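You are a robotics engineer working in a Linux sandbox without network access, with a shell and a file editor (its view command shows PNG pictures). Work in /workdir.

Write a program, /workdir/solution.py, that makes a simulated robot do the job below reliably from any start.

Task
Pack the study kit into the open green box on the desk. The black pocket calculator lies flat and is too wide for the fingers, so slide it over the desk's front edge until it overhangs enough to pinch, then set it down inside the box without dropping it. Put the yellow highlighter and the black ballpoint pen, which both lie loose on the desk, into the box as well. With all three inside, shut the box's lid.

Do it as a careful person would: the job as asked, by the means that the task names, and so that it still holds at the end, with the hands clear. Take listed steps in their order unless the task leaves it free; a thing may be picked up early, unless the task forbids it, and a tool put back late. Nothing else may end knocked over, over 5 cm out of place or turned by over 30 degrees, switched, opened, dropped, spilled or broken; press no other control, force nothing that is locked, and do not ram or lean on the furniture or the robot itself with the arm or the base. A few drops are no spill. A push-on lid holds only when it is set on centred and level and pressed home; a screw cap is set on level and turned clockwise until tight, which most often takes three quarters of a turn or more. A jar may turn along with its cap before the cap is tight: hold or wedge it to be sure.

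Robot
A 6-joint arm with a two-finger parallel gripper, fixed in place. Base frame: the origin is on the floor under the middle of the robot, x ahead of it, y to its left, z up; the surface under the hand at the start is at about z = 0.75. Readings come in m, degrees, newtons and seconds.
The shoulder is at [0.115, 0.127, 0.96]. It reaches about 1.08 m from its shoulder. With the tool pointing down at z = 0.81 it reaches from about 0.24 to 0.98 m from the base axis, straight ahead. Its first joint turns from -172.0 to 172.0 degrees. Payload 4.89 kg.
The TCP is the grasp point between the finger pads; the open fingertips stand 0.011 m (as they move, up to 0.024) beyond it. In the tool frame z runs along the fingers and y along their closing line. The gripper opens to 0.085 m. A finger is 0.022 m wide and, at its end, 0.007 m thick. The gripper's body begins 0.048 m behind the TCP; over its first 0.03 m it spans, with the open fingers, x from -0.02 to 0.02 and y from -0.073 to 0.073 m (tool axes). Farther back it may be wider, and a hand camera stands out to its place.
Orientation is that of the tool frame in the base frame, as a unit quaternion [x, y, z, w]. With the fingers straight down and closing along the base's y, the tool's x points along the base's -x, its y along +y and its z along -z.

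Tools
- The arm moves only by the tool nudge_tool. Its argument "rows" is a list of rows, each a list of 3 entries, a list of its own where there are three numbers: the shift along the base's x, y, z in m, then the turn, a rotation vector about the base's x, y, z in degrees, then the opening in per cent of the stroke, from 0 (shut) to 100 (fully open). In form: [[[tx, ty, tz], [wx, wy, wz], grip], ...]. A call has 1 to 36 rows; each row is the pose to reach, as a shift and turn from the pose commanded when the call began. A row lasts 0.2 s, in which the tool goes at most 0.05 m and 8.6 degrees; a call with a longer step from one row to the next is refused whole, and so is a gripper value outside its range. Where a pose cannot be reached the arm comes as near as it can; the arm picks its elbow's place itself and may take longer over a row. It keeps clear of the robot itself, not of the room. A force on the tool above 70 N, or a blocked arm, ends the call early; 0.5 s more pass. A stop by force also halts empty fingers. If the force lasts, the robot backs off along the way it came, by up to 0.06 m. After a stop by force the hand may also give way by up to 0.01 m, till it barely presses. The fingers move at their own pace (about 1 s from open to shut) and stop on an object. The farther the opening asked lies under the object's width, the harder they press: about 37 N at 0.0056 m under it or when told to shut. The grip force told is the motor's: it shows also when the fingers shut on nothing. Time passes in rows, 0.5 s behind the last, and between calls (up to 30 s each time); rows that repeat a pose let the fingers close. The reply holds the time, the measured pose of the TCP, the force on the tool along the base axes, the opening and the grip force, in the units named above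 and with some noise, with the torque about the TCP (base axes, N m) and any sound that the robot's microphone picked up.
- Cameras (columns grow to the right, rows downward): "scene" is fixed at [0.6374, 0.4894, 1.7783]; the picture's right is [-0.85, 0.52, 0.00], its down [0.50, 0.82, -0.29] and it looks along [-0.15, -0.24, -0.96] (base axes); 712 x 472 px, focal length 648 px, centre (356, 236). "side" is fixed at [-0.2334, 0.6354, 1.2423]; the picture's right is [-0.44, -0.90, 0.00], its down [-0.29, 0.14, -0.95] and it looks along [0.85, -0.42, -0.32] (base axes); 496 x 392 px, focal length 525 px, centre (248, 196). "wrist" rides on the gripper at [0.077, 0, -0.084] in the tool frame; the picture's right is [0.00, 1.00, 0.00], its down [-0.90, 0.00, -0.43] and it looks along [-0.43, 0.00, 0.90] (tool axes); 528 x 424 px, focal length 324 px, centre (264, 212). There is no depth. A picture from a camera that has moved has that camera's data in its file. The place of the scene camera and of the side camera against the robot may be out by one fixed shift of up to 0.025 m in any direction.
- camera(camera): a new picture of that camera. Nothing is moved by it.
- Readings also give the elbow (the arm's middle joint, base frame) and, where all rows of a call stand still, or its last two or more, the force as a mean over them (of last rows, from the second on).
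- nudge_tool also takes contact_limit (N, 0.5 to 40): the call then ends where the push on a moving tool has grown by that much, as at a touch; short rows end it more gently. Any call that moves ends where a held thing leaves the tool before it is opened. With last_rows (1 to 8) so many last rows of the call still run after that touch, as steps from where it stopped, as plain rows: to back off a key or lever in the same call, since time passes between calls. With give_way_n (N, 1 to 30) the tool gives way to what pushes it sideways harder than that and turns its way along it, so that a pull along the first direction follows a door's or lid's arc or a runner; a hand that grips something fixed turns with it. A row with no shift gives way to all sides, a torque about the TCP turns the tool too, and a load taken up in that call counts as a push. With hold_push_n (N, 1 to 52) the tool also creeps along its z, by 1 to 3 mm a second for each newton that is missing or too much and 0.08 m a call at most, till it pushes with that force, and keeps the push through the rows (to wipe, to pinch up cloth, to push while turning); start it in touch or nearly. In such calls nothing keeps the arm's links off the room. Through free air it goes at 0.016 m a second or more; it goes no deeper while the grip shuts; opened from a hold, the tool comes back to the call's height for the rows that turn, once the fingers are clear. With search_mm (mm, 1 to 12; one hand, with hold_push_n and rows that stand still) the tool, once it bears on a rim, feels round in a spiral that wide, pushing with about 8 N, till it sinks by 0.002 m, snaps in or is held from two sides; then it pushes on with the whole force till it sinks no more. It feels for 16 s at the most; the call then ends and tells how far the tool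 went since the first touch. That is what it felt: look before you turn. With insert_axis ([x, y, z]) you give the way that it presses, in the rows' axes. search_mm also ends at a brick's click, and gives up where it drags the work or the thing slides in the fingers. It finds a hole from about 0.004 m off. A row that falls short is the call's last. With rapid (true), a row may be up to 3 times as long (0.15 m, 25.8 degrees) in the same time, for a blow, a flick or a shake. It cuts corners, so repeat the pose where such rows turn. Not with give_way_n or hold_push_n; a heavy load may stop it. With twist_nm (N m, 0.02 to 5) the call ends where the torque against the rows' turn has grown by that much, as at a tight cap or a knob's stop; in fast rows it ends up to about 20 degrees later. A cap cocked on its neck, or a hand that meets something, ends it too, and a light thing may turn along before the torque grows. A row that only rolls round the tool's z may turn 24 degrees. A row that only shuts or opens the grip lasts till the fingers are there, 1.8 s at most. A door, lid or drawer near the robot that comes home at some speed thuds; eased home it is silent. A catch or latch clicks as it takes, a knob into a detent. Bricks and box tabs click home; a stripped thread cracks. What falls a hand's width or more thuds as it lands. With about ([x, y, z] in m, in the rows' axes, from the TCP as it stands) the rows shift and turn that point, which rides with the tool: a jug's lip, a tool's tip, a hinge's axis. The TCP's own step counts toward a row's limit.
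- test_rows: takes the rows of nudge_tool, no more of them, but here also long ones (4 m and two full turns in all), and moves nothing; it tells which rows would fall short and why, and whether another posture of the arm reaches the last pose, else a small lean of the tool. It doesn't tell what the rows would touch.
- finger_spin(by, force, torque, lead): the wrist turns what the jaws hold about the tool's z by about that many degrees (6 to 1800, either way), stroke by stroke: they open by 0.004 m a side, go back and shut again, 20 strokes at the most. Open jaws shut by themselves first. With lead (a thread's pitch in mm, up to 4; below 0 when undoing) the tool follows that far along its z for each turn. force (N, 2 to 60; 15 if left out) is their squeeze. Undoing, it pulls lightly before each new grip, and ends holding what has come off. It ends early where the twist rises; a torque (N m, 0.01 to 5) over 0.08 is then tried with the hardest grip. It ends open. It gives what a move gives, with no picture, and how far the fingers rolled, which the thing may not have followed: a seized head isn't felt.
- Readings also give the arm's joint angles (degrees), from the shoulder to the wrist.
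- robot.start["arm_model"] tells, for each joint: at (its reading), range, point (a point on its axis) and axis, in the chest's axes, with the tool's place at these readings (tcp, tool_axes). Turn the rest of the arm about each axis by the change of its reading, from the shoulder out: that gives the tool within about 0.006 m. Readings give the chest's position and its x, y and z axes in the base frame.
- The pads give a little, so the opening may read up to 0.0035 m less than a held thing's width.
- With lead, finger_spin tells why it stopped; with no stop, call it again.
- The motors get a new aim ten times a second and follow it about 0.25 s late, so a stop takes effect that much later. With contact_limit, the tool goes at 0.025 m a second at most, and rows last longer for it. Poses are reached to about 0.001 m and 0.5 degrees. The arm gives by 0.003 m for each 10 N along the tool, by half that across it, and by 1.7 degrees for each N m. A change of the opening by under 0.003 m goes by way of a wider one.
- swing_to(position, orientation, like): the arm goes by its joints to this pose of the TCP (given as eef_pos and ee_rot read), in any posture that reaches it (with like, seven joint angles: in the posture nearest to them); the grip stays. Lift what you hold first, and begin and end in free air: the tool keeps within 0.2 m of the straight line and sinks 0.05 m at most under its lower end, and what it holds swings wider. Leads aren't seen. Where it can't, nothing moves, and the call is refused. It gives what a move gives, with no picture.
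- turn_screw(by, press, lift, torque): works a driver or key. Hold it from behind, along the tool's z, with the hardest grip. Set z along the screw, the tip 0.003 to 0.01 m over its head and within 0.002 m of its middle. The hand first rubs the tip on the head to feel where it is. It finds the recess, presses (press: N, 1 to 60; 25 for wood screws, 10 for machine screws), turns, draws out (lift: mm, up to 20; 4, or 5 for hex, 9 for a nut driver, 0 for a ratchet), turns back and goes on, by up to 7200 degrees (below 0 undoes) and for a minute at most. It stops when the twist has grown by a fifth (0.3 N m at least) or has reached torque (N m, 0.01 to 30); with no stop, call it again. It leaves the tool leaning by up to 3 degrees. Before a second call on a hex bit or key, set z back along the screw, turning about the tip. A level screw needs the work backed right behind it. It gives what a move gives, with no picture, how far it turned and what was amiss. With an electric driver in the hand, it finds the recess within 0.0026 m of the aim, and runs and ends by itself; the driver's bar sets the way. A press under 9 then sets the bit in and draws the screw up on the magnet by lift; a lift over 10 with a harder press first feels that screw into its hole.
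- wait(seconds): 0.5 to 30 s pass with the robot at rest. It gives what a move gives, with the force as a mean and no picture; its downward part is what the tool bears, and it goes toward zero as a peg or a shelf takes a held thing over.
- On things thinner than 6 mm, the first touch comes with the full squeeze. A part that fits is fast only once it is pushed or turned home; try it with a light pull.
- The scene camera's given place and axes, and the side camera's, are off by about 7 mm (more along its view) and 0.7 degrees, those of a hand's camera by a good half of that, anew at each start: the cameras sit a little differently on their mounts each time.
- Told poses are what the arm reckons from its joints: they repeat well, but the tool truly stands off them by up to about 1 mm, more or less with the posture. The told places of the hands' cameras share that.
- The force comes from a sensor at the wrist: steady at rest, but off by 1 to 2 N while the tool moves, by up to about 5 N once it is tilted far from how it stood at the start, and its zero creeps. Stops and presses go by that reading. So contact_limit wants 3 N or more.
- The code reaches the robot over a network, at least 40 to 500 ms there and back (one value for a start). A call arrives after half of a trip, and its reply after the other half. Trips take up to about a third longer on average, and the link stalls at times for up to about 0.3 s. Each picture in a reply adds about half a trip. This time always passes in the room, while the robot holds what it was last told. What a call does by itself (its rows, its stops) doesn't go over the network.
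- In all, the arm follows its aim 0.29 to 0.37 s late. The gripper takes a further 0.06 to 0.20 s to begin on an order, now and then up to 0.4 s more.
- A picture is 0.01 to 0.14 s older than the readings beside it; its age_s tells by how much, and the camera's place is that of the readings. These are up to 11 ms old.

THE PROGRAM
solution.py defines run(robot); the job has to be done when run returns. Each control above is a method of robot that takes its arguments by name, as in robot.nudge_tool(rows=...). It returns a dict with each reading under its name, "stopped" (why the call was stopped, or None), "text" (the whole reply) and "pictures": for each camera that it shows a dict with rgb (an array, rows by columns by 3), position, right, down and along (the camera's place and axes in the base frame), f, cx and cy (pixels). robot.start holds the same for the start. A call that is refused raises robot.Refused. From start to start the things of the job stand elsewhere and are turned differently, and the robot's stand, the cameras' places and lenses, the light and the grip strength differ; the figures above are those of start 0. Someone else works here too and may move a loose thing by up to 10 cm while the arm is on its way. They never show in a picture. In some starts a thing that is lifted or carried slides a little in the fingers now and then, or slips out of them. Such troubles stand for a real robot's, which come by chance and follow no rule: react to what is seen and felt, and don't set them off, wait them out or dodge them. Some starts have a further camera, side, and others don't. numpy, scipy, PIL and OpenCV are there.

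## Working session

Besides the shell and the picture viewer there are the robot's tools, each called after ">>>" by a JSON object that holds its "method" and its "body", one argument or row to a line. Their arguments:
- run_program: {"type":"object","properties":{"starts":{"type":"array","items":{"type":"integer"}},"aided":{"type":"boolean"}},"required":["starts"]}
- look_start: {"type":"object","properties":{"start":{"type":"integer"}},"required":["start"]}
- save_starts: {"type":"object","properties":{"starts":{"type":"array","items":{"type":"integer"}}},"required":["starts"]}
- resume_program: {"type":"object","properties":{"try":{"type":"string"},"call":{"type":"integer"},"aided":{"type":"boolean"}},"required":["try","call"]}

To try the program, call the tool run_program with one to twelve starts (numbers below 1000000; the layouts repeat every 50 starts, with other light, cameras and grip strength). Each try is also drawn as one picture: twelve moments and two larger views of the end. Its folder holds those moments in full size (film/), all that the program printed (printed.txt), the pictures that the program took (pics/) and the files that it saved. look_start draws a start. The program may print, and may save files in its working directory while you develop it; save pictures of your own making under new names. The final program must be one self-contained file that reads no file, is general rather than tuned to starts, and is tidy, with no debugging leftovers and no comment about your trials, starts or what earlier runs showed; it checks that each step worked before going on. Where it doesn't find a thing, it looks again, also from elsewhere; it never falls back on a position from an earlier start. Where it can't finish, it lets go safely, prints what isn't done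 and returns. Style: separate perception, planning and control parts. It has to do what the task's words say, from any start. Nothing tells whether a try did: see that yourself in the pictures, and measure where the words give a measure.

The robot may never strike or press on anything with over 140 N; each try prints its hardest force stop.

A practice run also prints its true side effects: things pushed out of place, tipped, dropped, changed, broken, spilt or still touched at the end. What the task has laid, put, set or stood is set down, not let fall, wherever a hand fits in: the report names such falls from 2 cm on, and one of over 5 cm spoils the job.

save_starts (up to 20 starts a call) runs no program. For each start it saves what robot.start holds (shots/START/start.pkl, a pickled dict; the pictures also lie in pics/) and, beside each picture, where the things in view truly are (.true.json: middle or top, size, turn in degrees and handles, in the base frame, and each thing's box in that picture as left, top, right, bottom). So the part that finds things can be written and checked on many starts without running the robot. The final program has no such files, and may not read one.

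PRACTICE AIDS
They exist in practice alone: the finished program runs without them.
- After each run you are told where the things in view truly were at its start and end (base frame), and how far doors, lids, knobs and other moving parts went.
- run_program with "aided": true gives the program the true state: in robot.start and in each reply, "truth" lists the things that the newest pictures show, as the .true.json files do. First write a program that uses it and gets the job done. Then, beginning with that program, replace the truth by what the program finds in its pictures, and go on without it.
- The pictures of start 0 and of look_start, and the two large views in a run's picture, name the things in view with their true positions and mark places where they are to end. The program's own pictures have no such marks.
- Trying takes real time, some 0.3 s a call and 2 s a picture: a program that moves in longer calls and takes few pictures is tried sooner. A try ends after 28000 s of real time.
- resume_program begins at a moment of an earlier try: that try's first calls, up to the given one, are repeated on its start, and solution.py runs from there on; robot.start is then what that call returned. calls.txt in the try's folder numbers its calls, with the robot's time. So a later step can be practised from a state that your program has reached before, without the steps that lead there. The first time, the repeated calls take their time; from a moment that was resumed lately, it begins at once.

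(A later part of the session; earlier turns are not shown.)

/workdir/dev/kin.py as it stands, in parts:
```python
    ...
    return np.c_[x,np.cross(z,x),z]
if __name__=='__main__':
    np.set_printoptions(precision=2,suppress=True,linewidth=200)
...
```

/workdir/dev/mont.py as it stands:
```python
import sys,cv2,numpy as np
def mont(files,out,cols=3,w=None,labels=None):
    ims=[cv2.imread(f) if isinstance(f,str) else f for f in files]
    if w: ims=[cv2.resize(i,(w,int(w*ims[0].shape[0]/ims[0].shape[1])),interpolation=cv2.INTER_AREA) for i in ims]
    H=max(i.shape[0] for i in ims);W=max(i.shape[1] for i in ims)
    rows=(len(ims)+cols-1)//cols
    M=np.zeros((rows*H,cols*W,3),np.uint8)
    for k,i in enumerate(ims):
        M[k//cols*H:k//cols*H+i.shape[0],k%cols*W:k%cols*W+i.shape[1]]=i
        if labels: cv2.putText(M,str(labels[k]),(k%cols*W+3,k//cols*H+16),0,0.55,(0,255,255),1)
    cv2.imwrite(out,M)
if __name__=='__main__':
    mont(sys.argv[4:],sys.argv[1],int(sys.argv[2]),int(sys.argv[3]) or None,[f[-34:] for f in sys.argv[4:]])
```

>>> {"method": "run_program", "body": {
  "starts": [2,8,19,34,28],
  "aided": true
}}

```text
start 2: the program ran to its end; ended at 41 s after 25 calls; force stops 0; side effects: none; picture: runs/005_start2/film.png
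truly, at the start (base frame, m): calculator middle [0.538, 0.212, 0.756], turned -2.0 degrees; keepsake box top [0.555, 0.453, 0.753], turned 180.0 degrees; highlighter middle [0.595, 0.053, 0.757], turned -90.0 degrees; keepsake box middle [0.555, 0.453, 0.788], turned -90.0 degrees; ballpoint pen middle [0.602, -0.097, 0.754], turned -90.0 degrees; keepsake box lid middle [0.656, 0.453, 0.896], turned to 105.0 degrees (shut 0.0, open 105.0)
truly, at the end (base frame, m): calculator middle [0.538, 0.212, 0.756], turned -2.0 degrees; keepsake box top [0.555, 0.453, 0.753], turned 180.0 degrees; highlighter middle [0.595, 0.053, 0.757], turned -90.0 degrees; keepsake box middle [0.555, 0.453, 0.788], turned -90.0 degrees; ballpoint pen middle [0.602, -0.097, 0.754], turned -90.0 degrees; keepsake box lid middle [0.656, 0.453, 0.896], turned to 105.0 degrees (shut 0.0, open 105.0); computer mouse middle [0.765, -0.15, 0.771], turned -76.0 degrees; left mouse button middle [0.786, -0.132, 0.783], slid to -0.0 (shut 0.0, open 0.001); mouse mat middle [0.795, -0.152, 0.751], turned -90.0 degrees; desk fan middle [0.477, -0.372, 0.809], turned -90.0 degrees; fan rotor middle [0.474, -0.372, 0.838], turned to -0.0 degrees (shut 0.0, open 360.0); eraser middle [0.875, 0.045, 0.756], turned -15.0 degrees; glasses middle [0.948, -0.052, 0.77], turned -98.0 degrees; laptop power button middle [0.899, 0.108, 0.861], slid to -0.0 (shut 0.0, open 0.002); pebble paperweight middle [0.985, -0.001, 0.763], turned -70.0 degrees; laptop middle [0.811, 0.258, 0.821], turned -90.0 degrees
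truly, parts that move: keepsake box lid turns from 0 (shut) to 105 (open) degrees: 105 at the start, 105 to 105 on the way, 105 at the end; laptop lid turns from 0 (shut) to 114 (open) degrees: 114 at the start, 114 to 114 on the way, 114 at the end; laptop power button slides from 0 (shut) to 2 (open) mm: -0 at the start, -0 to -0 on the way, -0 at the end; enter key slides from 0 (shut) to 3 (open) mm: -0 at the start, -0 to -0 on the way, -0 at the end; left mouse button slides from 0 (shut) to 1 (open) mm: -0 at the start, -0 to -0 on the way, -0 at the end; lamp head turns from 0 (shut) to 60 (open) degrees: 0 at the start, 0 to 0 on the way, 0 at the end; fan rotor turns from 0 (shut) to 360 (open) degrees: -0 at the start, -0 to -0 on the way, -0 at the end
dict_keys(['stopped', 'text', 'every row is in reach', 'truth', 'pictures']) dict_keys(['stopped', 'text', 'taken', 'truth', 'pictures'])

start 8: the program ran to its end; ended at 37 s after 25 calls; force stops 0; side effects: none; picture: runs/005_start8/film.png
truly, at the start (base frame, m): calculator middle [0.544, 0.215, 0.756], turned -103.0 degrees; keepsake box top [0.555, 0.453, 0.753], turned 180.0 degrees; highlighter middle [0.595, 0.053, 0.757], turned -90.0 degrees; keepsake box middle [0.555, 0.453, 0.788], turned -90.0 degrees; ballpoint pen middle [0.603, -0.097, 0.754], turned -90.0 degrees; keepsake box lid middle [0.656, 0.453, 0.896], turned to 105.0 degrees (shut 0.0, open 105.0)
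truly, at the end (base frame, m): calculator middle [0.544, 0.215, 0.756], turned -103.0 degrees; keepsake box top [0.555, 0.453, 0.753], turned 180.0 degrees; highlighter middle [0.595, 0.053, 0.757], turned -90.0 degrees; keepsake box middle [0.555, 0.453, 0.788], turned -90.0 degrees; ballpoint pen middle [0.603, -0.097, 0.754], turned -90.0 degrees; keepsake box lid middle [0.656, 0.453, 0.896], turned to 105.0 degrees (shut 0.0, open 105.0); computer mouse middle [0.765, -0.15, 0.771], turned -76.0 degrees; left mouse button middle [0.786, -0.132, 0.783], slid to -0.0 (shut 0.0, open 0.001); mouse mat middle [0.795, -0.152, 0.751], turned -90.0 degrees; eraser middle [0.875, 0.045, 0.756], turned -15.0 degrees; glasses middle [0.948, -0.052, 0.77], turned -98.0 degrees; laptop power button middle [0.899, 0.108, 0.861], slid to -0.0 (shut 0.0, open 0.002); usb hub middle [0.95, -0.22, 0.758], turned -88.0 degrees; earbud case middle [0.978, -0.112, 0.772], turned -80.0 degrees; pebble paperweight middle [0.985, -0.001, 0.763], turned -70.0 degrees; laptop middle [0.811, 0.258, 0.821], turned -90.0 degrees
truly, parts that move: keepsake box lid turns from 0 (shut) to 105 (open) degrees: 105 at the start, 105 to 105 on the way, 105 at the end; laptop lid turns from 0 (shut) to 114 (open) degrees: 114 at the start, 114 to 114 on the way, 114 at the end; laptop power button slides from 0 (shut) to 2 (open) mm: -0 at the start, -0 to -0 on the way, -0 at the end; enter key slides from 0 (shut) to 3 (open) mm: -0 at the start, -0 to -0 on the way, -0 at the end; left mouse button slides from 0 (shut) to 1 (open) mm: -0 at the start, -0 to -0 on the way, -0 at the end; lamp head turns from 0 (shut) to 60 (open) degrees: 0 at the start, 0 to 0 on the way, 0 at the end
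dict_keys(['stopped', 'text', 'every row is in reach', 'truth', 'pictures']) dict_keys(['stopped', 'text', 'taken', 'truth', 'pictures'])

start 19: the program ran to its end; ended at 40 s after 25 calls; force stops 0; side effects: none; picture: runs/005_start19/film.png
truly, at the start (base frame, m): calculator middle [0.625, 0.203, 0.756], turned -90.0 degrees; keepsake box top [0.647, 0.383, 0.753], turned -172.0 degrees; highlighter middle [0.695, 0.053, 0.757], turned -90.0 degrees; keepsake box middle [0.647, 0.383, 0.788], turned -82.0 degrees; ballpoint pen middle [0.703, -0.097, 0.754], turned -90.0 degrees; keepsake box lid middle [0.747, 0.398, 0.896], turned to 105.0 degrees (shut 0.0, open 105.0); laptop power button middle [0.999, 0.108, 0.861], slid to -0.0 (shut 0.0, open 0.002)
truly, at the end (base frame, m): calculator middle [0.625, 0.203, 0.756], turned -90.0 degrees; keepsake box top [0.647, 0.383, 0.753], turned -172.0 degrees; highlighter middle [0.695, 0.053, 0.757], turned -90.0 degrees; keepsake box middle [0.647, 0.383, 0.788], turned -82.0 degrees; ballpoint pen middle [0.703, -0.097, 0.754], turned -90.0 degrees; keepsake box lid middle [0.747, 0.398, 0.896], turned to 105.0 degrees (shut 0.0, open 105.0); computer mouse middle [0.865, -0.15, 0.771], turned -76.0 degrees; left mouse button middle [0.886, -0.132, 0.783], slid to -0.0 (shut 0.0, open 0.001); mouse mat middle [0.895, -0.152, 0.751], turned -90.0 degrees; desk fan middle [0.577, -0.372, 0.809], turned -90.0 degrees; phone stand plate middle [0.968, -0.245, 0.841], turned to -0.0 degrees (shut 0.0, open 50.0); fan rotor middle [0.574, -0.372, 0.838], turned to -0.0 degrees (shut 0.0, open 360.0); phone stand middle [0.96, -0.245, 0.795], turned -90.0 degrees; eraser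 middle [0.975, 0.045, 0.756], turned -15.0 degrees; glasses middle [1.048, -0.052, 0.77], turned -98.0 degrees; crayon box middle [0.594, -0.335, 0.589], turned -90.0 degrees
truly, parts that move: keepsake box lid turns from 0 (shut) to 105 (open) degrees: 105 at the start, 105 to 105 on the way, 105 at the end; laptop power button slides from 0 (shut) to 2 (open) mm: -0 at the start, -0 to -0 on the way, -0 at the end; laptop lid turns from 0 (shut) to 114 (open) degrees: 114 at the start, 114 to 114 on the way, 114 at the end; left mouse button slides from 0 (shut) to 1 (open) mm: -0 at the start, -0 to -0 on the way, -0 at the end; enter key slides from 0 (shut) to 3 (open) mm: -0 at the start, -0 to -0 on the way, -0 at the end; lamp head turns from 0 (shut) to 60 (open) degrees: 0 at the start, 0 to 0 on the way, 0 at the end; phone stand plate turns from 0 (shut) to 50 (open) degrees: -0 at the start, -0 to -0 on the way, -0 at the end; fan rotor turns from 0 (shut) to 360 (open) degrees: -0 at the start, -0 to -0 on the way, -0 at the end
dict_keys(['stopped', 'text', 'every row is in reach', 'truth', 'pictures']) dict_keys(['stopped', 'text', 'taken', 'truth', 'pictures'])

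start 34: the program ran to its end; ended at 38 s after 25 calls; force stops 0; side effects: none; picture: runs/005_start34/film.png
truly, at the start (base frame, m): calculator middle [0.575, 0.153, 0.756], turned -90.0 degrees; keepsake box top [0.589, 0.372, 0.753], turned 169.0 degrees; highlighter middle [0.645, 0.003, 0.757], turned -90.0 degrees; keepsake box middle [0.589, 0.372, 0.788], turned -101.0 degrees; ballpoint pen middle [0.652, -0.147, 0.754], turned -90.0 degrees; keepsake box lid middle [0.689, 0.353, 0.896], turned to 105.0 degrees (shut 0.0, open 105.0)
truly, at the end (base frame, m): calculator middle [0.575, 0.153, 0.756], turned -90.0 degrees; keepsake box top [0.589, 0.372, 0.753], turned 169.0 degrees; highlighter middle [0.645, 0.003, 0.757], turned -90.0 degrees; keepsake box middle [0.589, 0.372, 0.788], turned -101.0 degrees; ballpoint pen middle [0.652, -0.147, 0.754], turned -90.0 degrees; keepsake box lid middle [0.689, 0.353, 0.896], turned to 105.0 degrees (shut 0.0, open 105.0); computer mouse middle [0.815, -0.2, 0.771], turned -76.0 degrees; left mouse button middle [0.836, -0.182, 0.783], slid to -0.0 (shut 0.0, open 0.001); mouse mat middle [0.845, -0.202, 0.751], turned -90.0 degrees; desk fan middle [0.527, -0.422, 0.809], turned -90.0 degrees; fan rotor middle [0.524, -0.422, 0.838], turned to -0.0 degrees (shut 0.0, open 360.0); phone stand plate middle [0.917, -0.295, 0.841], turned to -0.0 degrees (shut 0.0, open 50.0); phone stand middle [0.91, -0.295, 0.795], turned -90.0 degrees; eraser middle [0.925, -0.005, 0.756], turned -15.0 degrees; glasses middle [0.998, -0.102, 0.77], turned -98.0 degrees; crayon box middle [0.544, -0.385, 0.589], turned -90.0 degrees
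truly, parts that move: keepsake box lid turns from 0 (shut) to 105 (open) degrees: 105 at the start, 105 to 105 on the way, 105 at the end; laptop lid turns from 0 (shut) to 114 (open) degrees: 114 at the start, 114 to 114 on the way, 114 at the end; laptop power button slides from 0 (shut) to 2 (open) mm: -0 at the start, -0 to -0 on the way, -0 at the end; left mouse button slides from 0 (shut) to 1 (open) mm: -0 at the start, -0 to -0 on the way, -0 at the end; enter key slides from 0 (shut) to 3 (open) mm: -0 at the start, -0 to -0 on the way, -0 at the end; lamp head turns from 0 (shut) to 60 (open) degrees: 0 at the start, 0 to 0 on the way, 0 at the end; phone stand plate turns from 0 (shut) to 50 (open) degrees: -0 at the start, -0 to -0 on the way, -0 at the end; fan rotor turns from 0 (shut) to 360 (open) degrees: -0 at the start, -0 to -0 on the way, -0 at the end
dict_keys(['stopped', 'text', 'every row is in reach', 'truth', 'pictures']) dict_keys(['stopped', 'text', 'taken', 'truth', 'pictures'])

start 28: the program ran to its end; ended at 45 s after 25 calls; force stops 0; side effects: none; picture: runs/005_start28/film.png
truly, at the start (base frame, m): calculator middle [0.606, 0.265, 0.756], turned -150.0 degrees; keepsake box top [0.655, 0.503, 0.753], turned 180.0 degrees; highlighter middle [0.695, 0.103, 0.757], turned -90.0 degrees; keepsake box middle [0.655, 0.503, 0.788], turned -90.0 degrees; ballpoint pen middle [0.702, -0.047, 0.754], turned -90.0 degrees; keepsake box lid middle [0.756, 0.503, 0.896], turned to 105.0 degrees (shut 0.0, open 105.0); fan rotor middle [0.574, -0.322, 0.838], turned to -0.0 degrees (shut 0.0, open 360.0); desk fan middle [0.577, -0.322, 0.809], turned -90.0 degrees
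truly, at the end (base frame, m): calculator middle [0.606, 0.265, 0.756], turned -150.0 degrees; keepsake box top [0.655, 0.503, 0.753], turned 180.0 degrees; highlighter middle [0.695, 0.103, 0.757], turned -90.0 degrees; keepsake box middle [0.655, 0.503, 0.788], turned -90.0 degrees; ballpoint pen middle [0.702, -0.047, 0.754], turned -90.0 degrees; keepsake box lid middle [0.756, 0.503, 0.896], turned to 105.0 degrees (shut 0.0, open 105.0); computer mouse middle [0.865, -0.1, 0.771], turned -76.0 degrees; left mouse button middle [0.886, -0.082, 0.783], slid to -0.0 (shut 0.0, open 0.001); mouse mat middle [0.895, -0.102, 0.751], turned -90.0 degrees; desk fan middle [0.577, -0.322, 0.809], turned -90.0 degrees; fan rotor middle [0.574, -0.322, 0.838], turned to -0.0 degrees (shut 0.0, open 360.0); phone stand plate middle [0.968, -0.195, 0.841], turned to -0.0 degrees (shut 0.0, open 50.0); phone stand middle [0.96, -0.195, 0.795], turned -90.0 degrees; eraser middle [0.975, 0.095, 0.756], turned -15.0 degrees; glasses middle [1.048, -0.002, 0.77], turned -98.0 degrees; usb hub middle [1.05, -0.17, 0.758], turned -88.0 degrees
truly, parts that move: keepsake box lid turns from 0 (shut) to 105 (open) degrees: 105 at the start, 105 to 105 on the way, 105 at the end; fan rotor turns from 0 (shut) to 360 (open) degrees: -0 at the start, -0 to -0 on the way, -0 at the end; laptop lid turns from 0 (shut) to 114 (open) degrees: 114 at the start, 114 to 114 on the way, 114 at the end; enter key slides from 0 (shut) to 3 (open) mm: -0 at the start, -0 to -0 on the way, -0 at the end; lamp head turns from 0 (shut) to 60 (open) degrees: 0 at the start, 0 to 0 on the way, 0 at the end; left mouse button slides from 0 (shut) to 1 (open) mm: -0 at the start, -0 to -0 on the way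, -0 at the end; phone stand plate turns from 0 (shut) to 50 (open) degrees: -0 at the start, -0 to -0 on the way, -0 at the end
dict_keys(['stopped', 'text', 'every row is in reach', 'truth', 'pictures']) dict_keys(['stopped', 'text', 'taken', 'truth', 'pictures'])
```

```bash
cd /workdir; ls runs/005_start2; cat > dev/v1.py <<'E'
import pickle,numpy as np,cv2
from mont import mont
def proj(c,P):
    d=P-np.array(c['position']);z=d@np.array(c['along'])
    return np.stack([c['cx']+c['f']*(d@np.array(c['right']))/z-.5,c['cy']+c['f']*(d@np.array(c['down']))/z-.5],-1)
ims=[]
for s in (2,34):
    D=pickle.load(open(f'../runs/005_start{s}/data.pkl','rb'))
    t=[t for t in D['survey']['truth'] if t['name']=='calculator'][0]
    c=D['c3']['pictures']['wrist'];a=np.radians(t['yaw'])
    u,v=np.meshgrid(np.arange(-.08,.08,.00025),np.arange(-.06,.06,.00025))
    P=np.stack([t['centre'][0]+v*np.cos(a)-u*np.sin(a),t['centre'][1]+v*np.sin(a)+u*np.cos(a),0*u+.762],-1)
    m=proj(c,P).astype('f4');ims.append(cv2.remap(c['rgb'],m[...,0],m[...,1],cv2.INTER_CUBIC)[...,::-1])
    for k in('b1','b3'): ims.append(cv2.resize(D[k]['pictures']['wrist']['rgb'][...,::-1],None,fx=1.2,fy=1.2))
mont(ims,'m1.png',3)
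E
cd dev; python3 v1.py
```

```text
calls.txt
data.pkl
film
film.png
pics
printed.txt
solution.py
```

View /workdir/dev/m1.png

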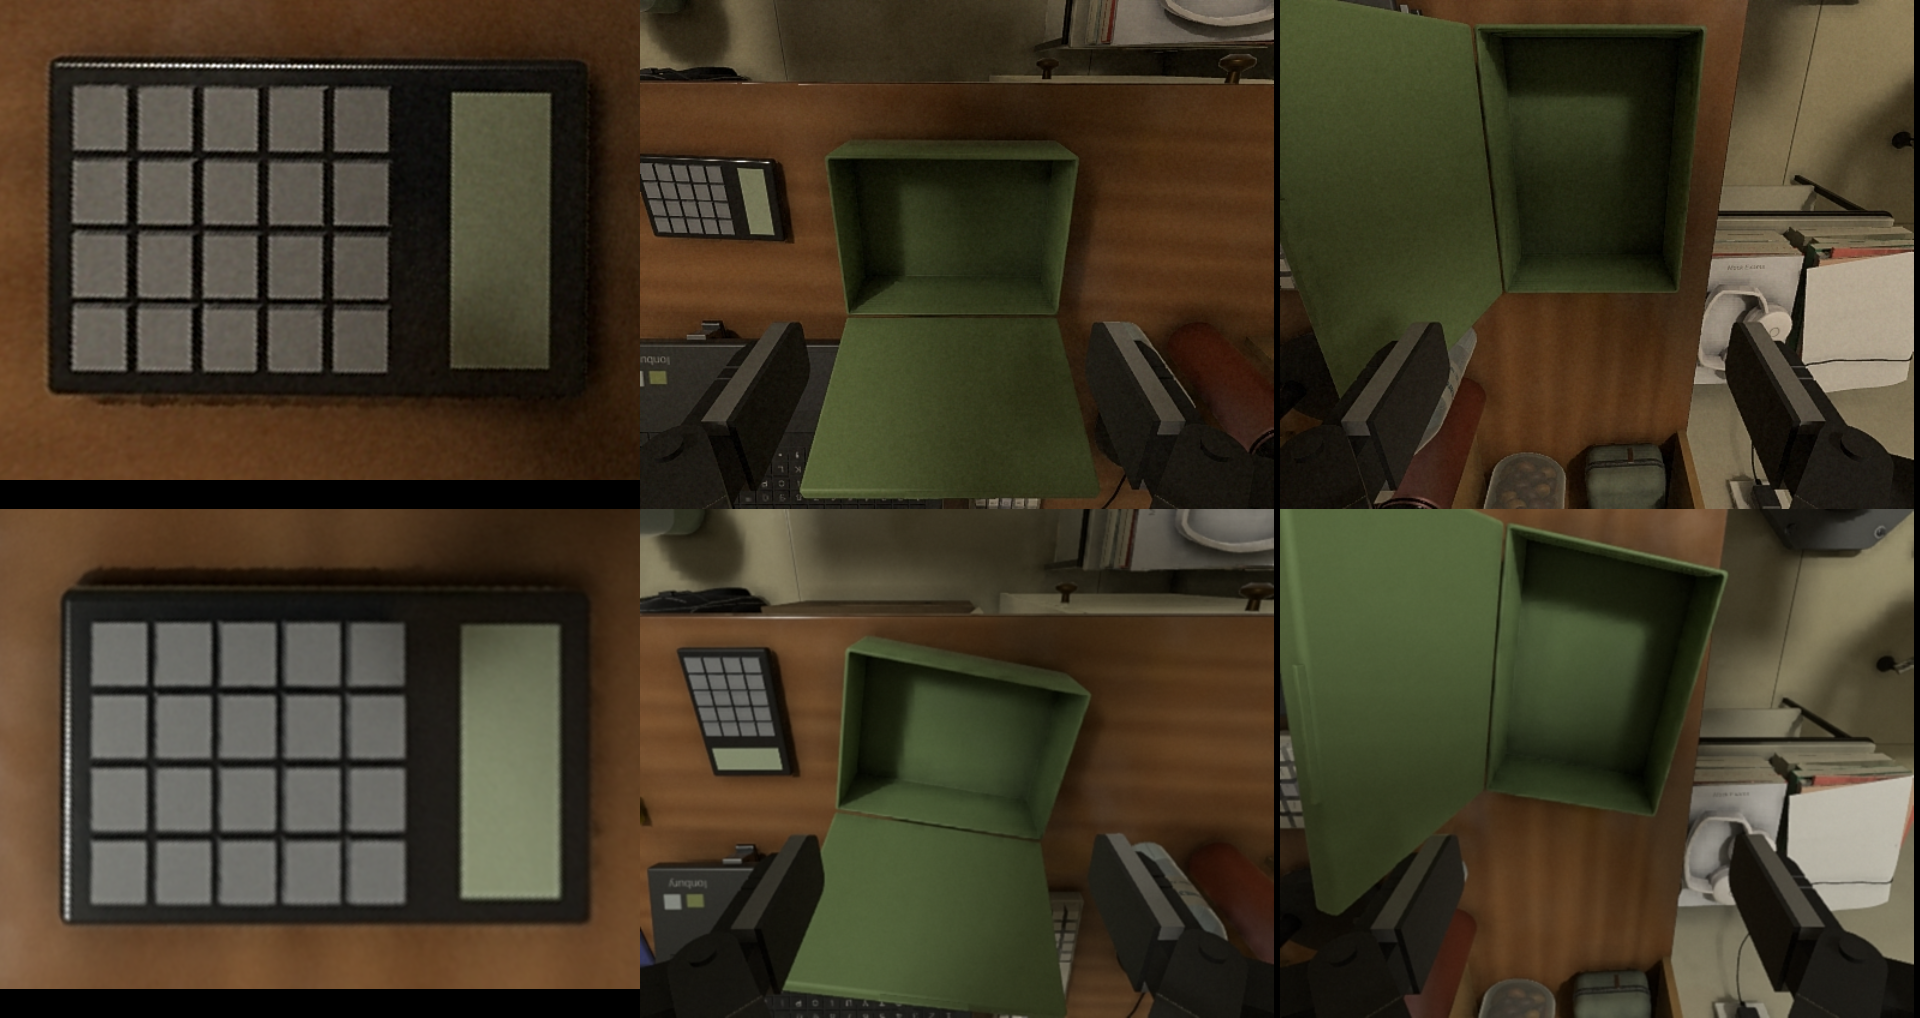

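```bash
cd /workdir; mkdir -p src; cat > src/a_head.py <<'E'
"""Pack the calculator, the highlighter and the pen into the green box and shut its lid.

Lengths are in metres and angles in degrees, in the robot's base frame unless told otherwise.
"""
from dataclasses import dataclass

import cv2
import numpy as np
from scipy.optimize import least_squares, minimize
from scipy.spatial.transform import Rotation

# --------------------------------------------------------------------------------------
# Shapes and geometry
# --------------------------------------------------------------------------------------

DESK_Z = 0.75
CALC_WIDTH, CALC_LENGTH, CALC_THICK = 0.085, 0.135, 0.012
BOX_DEPTH, BOX_LENGTH, BOX_HEIGHT, BOX_WALL = 0.150, 0.200, 0.076, 0.003
LID_OPEN = 105.0
STROKE = 0.085
PAD_WIDTH, PAD_THICK = 0.022, 0.007

X, Y, Z = np.eye(3)


def turn(axis, angle):
    return Rotation.from_rotvec(np.asarray(axis, float) * angle, degrees=True).as_matrix()


def sin(angle):
    return np.sin(np.radians(angle))


def cos(angle):
    return np.cos(np.radians(angle))


def heading(vector):
    return float(np.degrees(np.arctan2(vector[1], vector[0])))


def wrap(angle, period=360.0):
    return (angle + period / 2) % period - period / 2


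def grid(xs, ys, zs):
    return np.array([(x, y, z) for x in xs for y in ys for z in zs], float)


@dataclass(frozen=True)
class Frame:
    """A frame on the desk top; its z counts from the desk's surface."""
    x: float
    y: float
    yaw: float

    @property
    def origin(self):
        return np.array([self.x, self.y, DESK_Z])

    @property
    def axes(self):
        return turn(Z, self.yaw)

    def to_base(self, points):
        return np.asarray(points, float) @ self.axes.T + self.origin

    def to_local(self, points):
        return (np.asarray(points, float) - self.origin) @ self.axes

    def moved(self, dx=0.0, dy=0.0, dyaw=0.0):
        x, y, _ = self.to_base([dx, dy, 0.0])
        return Frame(x, y, self.yaw + dyaw)

    def distance(self, other):
        return float(np.hypot(self.x - other.x, self.y - other.y))


E
cat > src/b_see.py <<'E'
# --------------------------------------------------------------------------------------
# Perception
# --------------------------------------------------------------------------------------

class View:
    """A picture and its camera, whose place is put right by a mounting error (shift, turn)."""

    def __init__(self, picture, error=(0.0,) * 6):
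        self.picture = picture
        axes = np.array([picture[key] for key in ("right", "down", "along")], float).T
        self.position = np.array(picture["position"], float) + axes @ np.array(error[:3])
        self.axes = axes @ Rotation.from_rotvec(error[3:]).as_matrix()
        self.focal = picture["f"]
        self.centre = np.array([picture["cx"], picture["cy"]]) - 0.5

    @property
    def rgb(self):
        return np.asarray(self.picture["rgb"], np.float32)

    def project(self, points):
        local = (np.asarray(points) - self.position) @ self.axes
        return self.centre + self.focal * local[..., :2] / np.maximum(local[..., 2:], 1e-3)

    def on_plane(self, pixels, z):
        flat = (np.asarray(pixels, float) - self.centre) / self.focal
        rays = np.concatenate([flat, np.ones_like(flat[..., :1])], axis=-1) @ self.axes.T
        return self.position + rays * (z - self.position[2]) / np.minimum(rays[..., 2:], -1e-3)

    def sample(self, image, points, outside=0.0):
        pixels = self.project(points).astype(np.float32)
        return cv2.remap(np.asarray(image, np.float32), pixels[..., 0], pixels[..., 1],
                         cv2.INTER_LINEAR, borderValue=(outside,) * 3)

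    def chroma(self, blur=1.0):
        """Log ratios red/green and green/blue, which hardly change with shade."""
        log = np.log(cv2.GaussianBlur(self.rgb, (0, 0), blur) + 4.0)
        return log[..., 0] - log[..., 1], log[..., 1] - log[..., 2]


def raster(half_x, half_y, step, height):
    """Points of a level raster: x grows with the column and y with the row."""
    xs, ys = (np.arange(-round(half / step), round(half / step) + 1) * step
              for half in (half_x, half_y))
    x, y = np.meshgrid(xs, ys)
    return np.stack([x, y, np.full_like(x, height)], axis=-1)


FACE_HALF = (0.040, 0.065)
FACE_MARKS = grid((-0.03, 0.03), (-0.05, 0.04), (CALC_THICK,))


def face_pattern(step, blur):
    """The calculator's light keys and display on its dark body."""
    fine = step / 4
    x, y, _ = np.moveaxis(raster(*(round(half / step) * step for half in FACE_HALF), fine, 0.0), -1, 0)

    def bands(values, middles, width):
        return sum(np.clip((width / 2 - abs(values - m)) / fine + 0.5, 0, 1) for m in middles)

    keys = bands(x, (np.arange(4) - 1.5) * 0.0184, 0.016) * bands(y, np.arange(5) * 0.0163 - 0.054, 0.0138)
    display = bands(x, [0.0], 0.0695) * bands(y, [0.046], 0.025)
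    return cv2.GaussianBlur((keys + display).astype(np.float32), (0, 0), blur / fine)[::4, ::4]


def even_out(image, reach):
    """Takes soft shadows out of a picture."""
    return image / (cv2.GaussianBlur(image, (0, 0), reach) + 0.1 * image.mean() + 1e-6)


def match_turned(view, image, pattern, step, height, near, reach, yaws):
    """The best place of a level pattern for each of the turns, best first, as (score, frame)."""
    points = raster(reach + 0.09, reach + 0.09, step, height)
    rows, columns = pattern.shape
    found = []
    for yaw in yaws:
        frame = Frame(near.x, near.y, yaw)
        top = view.sample(image, frame.to_base(points))
        mean = cv2.blur(top, (columns, rows))
        spread = np.sqrt(np.maximum(cv2.blur(top * top, (columns, rows)) - mean * mean, 0))
        scores = cv2.matchTemplate(top, pattern, cv2.TM_CCOEFF_NORMED)
        scores *= spread[rows // 2:-(rows // 2), columns // 2:-(columns // 2)] > 0.1 * image.std()
        _, score, _, (column, row) = cv2.minMaxLoc(scores)
        found.append((score, frame.moved(*points[row + rows // 2, column + columns // 2, :2])))
    return sorted(found, key=lambda item: -item[0])


def align_face(view, guess, lift=0.0):
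    """Lays the face pattern on the picture. Gives the likeness and the pixels of FACE_MARKS."""
    step, margin = 0.001, 0.016
    pixel = np.linalg.norm(view.position - guess.origin) / view.focal
    points = raster(FACE_HALF[0] + margin, FACE_HALF[1] + margin, step, CALC_THICK + lift)
    top = view.sample(cv2.GaussianBlur(view.rgb[..., 2], (0, 0), 0.6), guess.to_base(points))
    warp = np.array([[1, 0, margin / step], [0, 1, margin / step]], np.float32)
    until = (cv2.TERM_CRITERIA_COUNT | cv2.TERM_CRITERIA_EPS, 60, 1e-5)
    try:
        _, warp = cv2.findTransformECC(face_pattern(step, 0.002), cv2.GaussianBlur(top, (0, 0), 1.7),
                                       warp, cv2.MOTION_EUCLIDEAN, until, None, 1)
        pattern = face_pattern(step, max(pixel, 0.0007))
        warp = np.vstack([warp, [0, 0, 1]]).astype(np.float32)
        for _ in range(2):
            laid = cv2.warpPerspective(pattern, warp, top.shape[::-1])
            light = (cv2.GaussianBlur(top * laid, (0, 0), 7) + 1e-3 * top.max()) \
                / (cv2.GaussianBlur(laid * laid, (0, 0), 7) + 1e-3)
            likeness, warp = cv2.findTransformECC(pattern, top / (light + 1e-3), warp,
                                                  cv2.MOTION_HOMOGRAPHY, until, None, 1)
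    except cv2.error:
        return 0.0, None
    cells = cv2.perspectiveTransform((FACE_MARKS[None, :, :2] + FACE_HALF) / step, warp)[0]
    marks = points[0, 0] + np.c_[cells * step, np.zeros(len(cells))]
    return likeness, view.project(guess.to_base(marks))


def frame_of_marks(view, pixels, lift=0.0):
    """The calculator's frame from its marks, and how badly they fit a level calculator."""
    seen = view.on_plane(pixels, DESK_Z + CALC_THICK + lift) @ [1, 1j, 0]
    model = FACE_MARKS @ [1, 1j, 0]
    spin = np.exp(1j * np.angle(np.vdot(model - model.mean(), seen)))
    origin = (seen - spin * model).mean()
    misfit = float(abs(seen - spin * model - origin).max())
    return Frame(origin.real, origin.imag, float(np.angle(spin, deg=True))), misfit


def find_face(view, near, reach, lift=0.0):
    """The pixels of FACE_MARKS on a calculator that lies face up, or None."""
    step = 0.003
    pixel = np.linalg.norm(view.position - near.origin) / view.focal
    blue = cv2.GaussianBlur(view.rgb[..., 2], (0, 0), 0.0013 / pixel)
    matches = match_turned(view, blue, face_pattern(step, 0.0018), step, CALC_THICK + lift,
                           near, reach, np.arange(-180.0, 180.0, 5.0))
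    likeness, pixels = max((align_face(view, frame, lift) for _, frame in matches[:4]),
                           key=lambda item: item[0])
    global DBG;DBG=(matches[0][0],likeness)
    if likeness > 0.8 and frame_of_marks(view, pixels, lift)[1] < 0.006:
        return pixels
    return None


def solve_mounting(sightings):
    """The hand camera's mounting error from (picture, marks) of a calculator that lay still.

    Gives the error and the pixel misfit that is left.
    """
    spread = np.array([0.004] * 3 + [np.radians(0.5)] * 3)
    first, _ = frame_of_marks(View(sightings[0][0]), sightings[0][1])

    def misfit(values):
        marks = Frame(*values[6:]).to_base(FACE_MARKS)
        return np.ravel([View(picture, values[:6]).project(marks) - pixels
                         for picture, pixels in sightings])

    fit = least_squares(lambda values: np.r_[misfit(values) / 0.4, values[:6] / spread],
                        np.r_[np.zeros(6), first.x, first.y, first.yaw], x_scale="jac")
    return fit.x[:6], float(np.sqrt(np.mean(misfit(fit.x) ** 2)))


E
cat > dev/build.sh <<'E'
cd /workdir; cat src/*.py > dev/sol.py
E
sh dev/build.sh
cat > dev/t1.py <<'E'
import pickle,time,json,glob,sol
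from sol import *
np.set_printoptions(precision=2,suppress=True,linewidth=200)
def tr(r,n): return [t for t in r['truth'] if t['name']==n and 'centre' in t][0]
E={}
for s in(2,8,19,34,28):
    D=pickle.load(open(f'../runs/005_start{s}/data.pkl','rb'));t=tr(D['survey'],'calculator')
    S={};t0=time.time();o=[]
    for k in('survey','c1','c2','c3','c4','c5'):
        pic=D[k]['pictures']['wrist'];v=View(pic)
        px=find_face(v,Frame(0.6,0.2,0),0.35 if k=='survey' else 0.12);S[k]=(pic,px);o.append(np.round(sol.DBG,2))
    print(s,*o,round(time.time()-t0,1))
    for ks in(list(S),['survey','c1','c2'],['survey','c1','c2','c3'],['survey','c3','c4'],['survey','c1','c3']):
        e,m=solve_mounting([S[k] for k in ks])
        if len(ks)==6:E[s]=e
        f=[frame_of_marks(View(S[k][0],e),S[k][1])[0] for k in S]
        print('  ',len(ks),e[:3]*1000,np.degrees(e[3:]),round(m,2),*[np.round((g.origin-t['centre'])[:2]*1000,1) for g in f[::2]+f[5:]],round(wrap(f[3].yaw-t['yaw']),1))
pickle.dump(E,open('E.pkl','wb'))
E
cd dev; python3 t1.py
```

```text
2 [0.91 0.98] [0.88 0.98] [0.86 0.98] [0.83 0.99] [0.86 0.99] [0.92 0.98] 3.0
   6 [ 2.42 -1.   -0.77] [-0.39  0.23  0.04] 0.33 [1.2 0.4] [0.7 0.9] [0.5 0.4] [0.3 0.5] -0.2
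   3 [ 2.21  2.72 -2.83] [0.02 0.26 0.06] 0.11 [0.8 0.5] [0.8 0.5] [1.6 2.1] [1.4 0.4] -0.3
   4 [ 2.99 -0.93 -0.45] [-0.39  0.22 -0.25] 0.3 [1.2 0.4] [0.7 0.8] [0.1 0.7] [0.3 0.9] 0.0
   3 [ 2.46 -0.59 -0.52] [-0.25  0.2   0.24] 0.23 [0.3 0.4] [0.7 1.5] [0.4 0.3] [-0.2  0.4] -0.4
   3 [ 2.85 -0.09 -0.44] [-0.22  0.12  0.22] 0.26 [0.6 0.1] [0.7 1.1] [0.5 0.7] [0.1 0.3] -0.4
8 [0.92 0.98] [0.9  0.99] [0.89 0.99] [0.89 0.99] [0.88 0.99] [0.92 0.99] 2.7
   6 [-0.19 -1.2   3.03] [-0.3  -0.2  -0.07] 0.29 [ 1.  -0.6] [ 0.6 -0.4] [ 0.4 -0.4] [ 0.2 -0.5] 0.4
   3 [-0.01  1.72  1.02] [ 0.02 -0.23 -0.04] 0.15 [ 0.7 -0.6] [ 0.6 -0.6] [1.1 1. ] [ 1.  -0.5] 0.4
   4 [ 0.21 -0.74  2.88] [-0.25 -0.23 -0.16] 0.25 [ 1.  -0.6] [ 0.6 -0.4] [ 0.4 -0.1] [ 0.3 -0.3] 0.5
   3 [-0.21 -0.93  3.28] [-0.2  -0.18 -0.09] 0.24 [ 0.3 -0.5] [0.6 0. ] [ 0.4 -0.5] [-0.2 -0.4] 0.4
   3 [ 0.17 -0.34  3.05] [-0.17 -0.27 -0.  ] 0.22 [ 0.6 -0.8] [ 0.5 -0.3] [ 0.5 -0.1] [ 0.2 -0.5] 0.3
19 [0.92 0.97] [0.95 0.99] [0.91 0.99] [0.84 0.99] [0.89 0.99] [0.93 0.98] 3.1
   6 [ 0.83  0.11 -7.56] [-0.13  0.09 -0.18] 0.33 [ 1.4 -0.4] [ 0.3 -0.4] [ 0.4 -0.3] [-0.2 -0.6] 0.0
   3 [ 0.68  3.78 -8.28] [ 0.34  0.07 -0.05] 0.19 [ 0.4 -0.7] [ 0.3 -0.6] [1.4 1.2] [ 0.5 -0.8] -0.1
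   4 [ 0.89  0.9  -7.39] [-0.01  0.04 -0.06] 0.27 [ 1.  -0.8] [ 0.3 -0.4] [ 0.6 -0. ] [-0.2 -0.8] -0.1
   3 [ 0.85  0.6  -7.45] [ 0.02  0.08 -0.1 ] 0.22 [ 0.3 -0.4] [0.3 0.2] [ 0.3 -0.4] [-0.7 -0.6] -0.0
   3 [ 0.76  1.62 -7.5 ] [0.12 0.02 0.01] 0.19 [ 0.4 -1.1] [ 0.1 -0.2] [0.9 0. ] [-0.3 -1. ] -0.1
34 [0.94 0.99] [0.97 0.99] [0.94 0.99] [0.89 0.99] [0.96 0.99] [0.95 0.99] 3.4
   6 [-1.85 -2.72 -5.27] [-0.07  0.61  0.2 ] 0.3 [ 2.6 -1. ] [ 1.9 -0.2] [ 1.8 -0.4] [ 1.3 -0.4] -0.0
   3 [-2.16  1.36 -6.26] [ 0.46  0.72 -0.12] 0.17 [ 1.9 -0.7] [ 1.8 -0.4] [2.8 1.4] [ 2.1 -0.1] 0.4
   4 [-1.82 -2.21 -5.11] [0.02 0.63 0.08] 0.29 [ 2.4 -0.9] [ 1.8 -0.2] [ 1.9 -0.2] [ 1.3 -0.3] 0.1
   3 [-2.07 -2.21 -5.12] [0.09 0.69 0.05] 0.22 [ 1.7 -0.6] [1.9 0.3] [ 1.7 -0.5] [ 0.9 -0.2] 0.2
   3 [-2.02 -1.43 -5.22] [0.17 0.64 0.02] 0.2 [ 1.8 -1.1] [1.6 0.1] [ 2.1 -0.1] [ 1.2 -0.5] 0.2
28 [0.93 0.98] [0.91 0.99] [0.89 0.97] [0.85 0.98] [0.89 0.99] [0.87 0.98] 3.0
   6 [ 2.64 -0.07 -0.8 ] [ 0.24 -0.31  0.04] 0.39 [ 1.8 -1. ] [ 0.6 -1.4] [ 0.9 -1.6] [ 0.5 -2. ] -0.2
   3 [ 4.94  3.96 -2.66] [ 0.72 -0.62 -0.01] 0.18 [ 1.1 -1.4] [ 0.8 -1.5] [1.  0.7] [ 1.4 -1.6] -0.3
   4 [ 3.15  0.01 -1.34] [ 0.24 -0.4   0.1 ] 0.36 [ 1.9 -1.2] [ 0.6 -1.3] [ 0.7 -1.5] [ 0.5 -2. ] -0.3
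   3 [ 3.05  0.07 -0.58] [ 0.3  -0.42 -0.27] 0.29 [ 0.9 -1.8] [-0.3 -1.3] [ 0.9 -1.8] [ 0.3 -2.4] 0.0
   3 [ 3.93  0.55 -1.44] [ 0.3  -0.53 -0.16] 0.2 [ 1.6 -1.8] [ 0.1 -1.5] [ 0.7 -1.1] [ 0.7 -2.1] -0.1
```

```bash
cd /workdir/dev; cat > t2.py <<'E'
import pickle,sol
from sol import *
np.set_printoptions(precision=3,suppress=True,linewidth=200)
for s in(2,8,19,34,28):
    D=pickle.load(open(f'../runs/005_start{s}/data.pkl','rb'));S=[]
    for k in('survey','c1','c2','c3','c4','c5'):
        pic=D[k]['pictures']['wrist'];v=View(pic)
        S.append((pic,find_face(v,Frame(0.6,0.2,0),0.12)))
    first,_=frame_of_marks(View(S[0][0]),S[0][1])
    def mis(x):
        m=Frame(*x[6:9]).to_base(FACE_MARKS*[x[9],x[10],1]+[0,0,x[11]])
        return np.ravel([View(p,x[:6]).project(m)-px for p,px in S])
    r=least_squares(mis,np.r_[np.zeros(6),first.x,first.y,first.yaw,1,1,0],x_scale='jac')
    print(s,r.x[:3]*1000,np.degrees(r.x[3:6]),r.x[9:11],r.x[11]*1000,np.sqrt(np.mean(r.fun**2)))
E
python3 t2.py
cat > t3.py <<'E'
import pickle,json,glob
from sol import *
np.set_printoptions(precision=2,suppress=True,linewidth=200)
def load(i):
    s=pickle.load(open(f'../shots/{i}/start.pkl','rb'));T={}
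    for f in glob.glob(f'../shots/{i}/pics/*.true.json'):
        for t in json.load(open(f))['things']:
            if 'top' not in t:T[t['name']]=t
    return s,T
if __name__=='__main__':
  for cam in('wrist','scene'):
    A={}
    for i in range(40):
        s,T=load(i);v=View(s['pictures'][cam]);a,b=v.chroma();L=v.rgb[...,1]
        B=np.array(T['keepsake box lid']['centre']);H=np.array(T['highlighter']['centre'])
        def put(n,P,pick=None):
            px=v.project(P)
            if not(10<px[0]<v.rgb.shape[1]-10 and 10<px[1]<(255 if cam=='wrist' and abs(px[0]-264)>80 else 410)):return
            x,y=px.round().astype(int)
            if pick is not None:
                w=pick[y-7:y+8,x-7:x+8];k=np.unravel_index(w.argmax(),w.shape);y+=k[0]-7;x+=k[1]-7
            A.setdefault(n,[]).append((a[y,x],b[y,x],L[y,x]))
        put('lid',B);put('floorbox',np.array(T['keepsake box']['centre'])+[0,0,0.03]);put('wood',H+[-0.1,-0.05,0]);put('wood2',H+[-0.14,0.4,0]);put('yellow',H,b);put('floor',H+[-0.25,0.15,0]);put('pen',np.array(T['ballpoint pen']['centre']),-L)
    for n,v in A.items(): print(cam,n,len(v),*np.percentile(v,[0,10,50,90,100],axis=0).T)
E
python3 t3.py
```

```text
2 [2.286 0.028 1.826] [-0.25   0.249  0.061] [0.981 0.981] 2.1591611672645836 0.2205319314368352
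8 [-0.175 -0.23   4.823] [-0.187 -0.204 -0.023] [0.987 0.983] 2.1424440448474584 0.17417144783394103
19 [ 0.804  1.187 -6.439] [-0.048  0.092 -0.194] [0.988 0.983] 2.7484602217277527 0.16060243584659206
34 [-1.757 -1.427 -3.803] [0.06  0.616 0.069] [0.986 0.983] 2.7392853812767526 0.13894960448123403
28 [2.414 1.08  1.419] [ 0.363 -0.296  0.202] [0.98 0.98] 2.6681033936135736 0.23771505079851435
wrist wood 30 [0.31 0.34 0.37 0.41 0.43] [0.36 0.47 0.51 0.57 0.63] [ 64.   74.8  85.5 102.1 123. ]
wrist yellow 29 [0.07 0.1  0.14 0.23 0.27] [1.43 1.59 1.75 1.95 2.13] [ 40.   59.2 137.  161.6 192. ]
wrist pen 24 [0.21 0.28 0.34 0.43 0.46] [0.25 0.34 0.46 0.56 0.66] [ 0.   2.6 15.  19.  24. ]
wrist floorbox 19 [-0.24 -0.21 -0.17 -0.11 -0.09] [0.37 0.41 0.47 0.56 0.62] [ 58.   62.6  74.   95.2 113. ]
wrist wood2 23 [0.29 0.33 0.38 0.45 0.46] [0.42 0.58 0.61 0.73 0.84] [34. 39. 45. 59. 62.]
wrist floor 25 [-0.04  0.04  0.11  0.18  0.23] [0.03 0.11 0.26 0.46 0.55] [  1.    3.8  51.  106.6 154. ]
wrist lid 5 [-0.18 -0.17 -0.15 -0.09 -0.08] [0.42 0.43 0.5  0.53 0.55] [ 80.   80.4  90.  116.8 118. ]
scene floorbox 40 [-0.23 -0.2  -0.15 -0.1  -0.08] [0.37 0.4  0.48 0.56 0.7 ] [ 34.   48.5  75.5  94.3 113. ]
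scene wood 40 [-0.25  0.31  0.37  0.42  0.46] [0.05 0.39 0.47 0.55 0.6 ] [ 51.   65.9  75.5  92.3 114. ]
scene wood2 40 [-0.26 -0.07  0.34  0.44  0.48] [0.29 0.45 0.55 0.72 0.83] [24.  32.9 43.5 58.  74. ]
scene yellow 40 [0.06 0.11 0.19 0.25 0.37] [0.48 1.39 1.69 1.88 2.11] [ 39.   53.7  84.  138.1 152. ]
scene floor 40 [-0.03  0.07  0.11  0.2   0.27] [0.04 0.25 0.36 0.49 0.53] [  3.   33.7  44.5  90.3 223. ]
scene pen 37 [0.06 0.27 0.35 0.43 0.48] [0.14 0.29 0.44 0.6  0.69] [ 0.  0.  8. 54. 67.]
scene lid 38 [-0.22 -0.17 -0.13 -0.08 -0.06] [0.42 0.45 0.51 0.57 0.61] [ 45.   52.1  86.5 105.  120. ]
```

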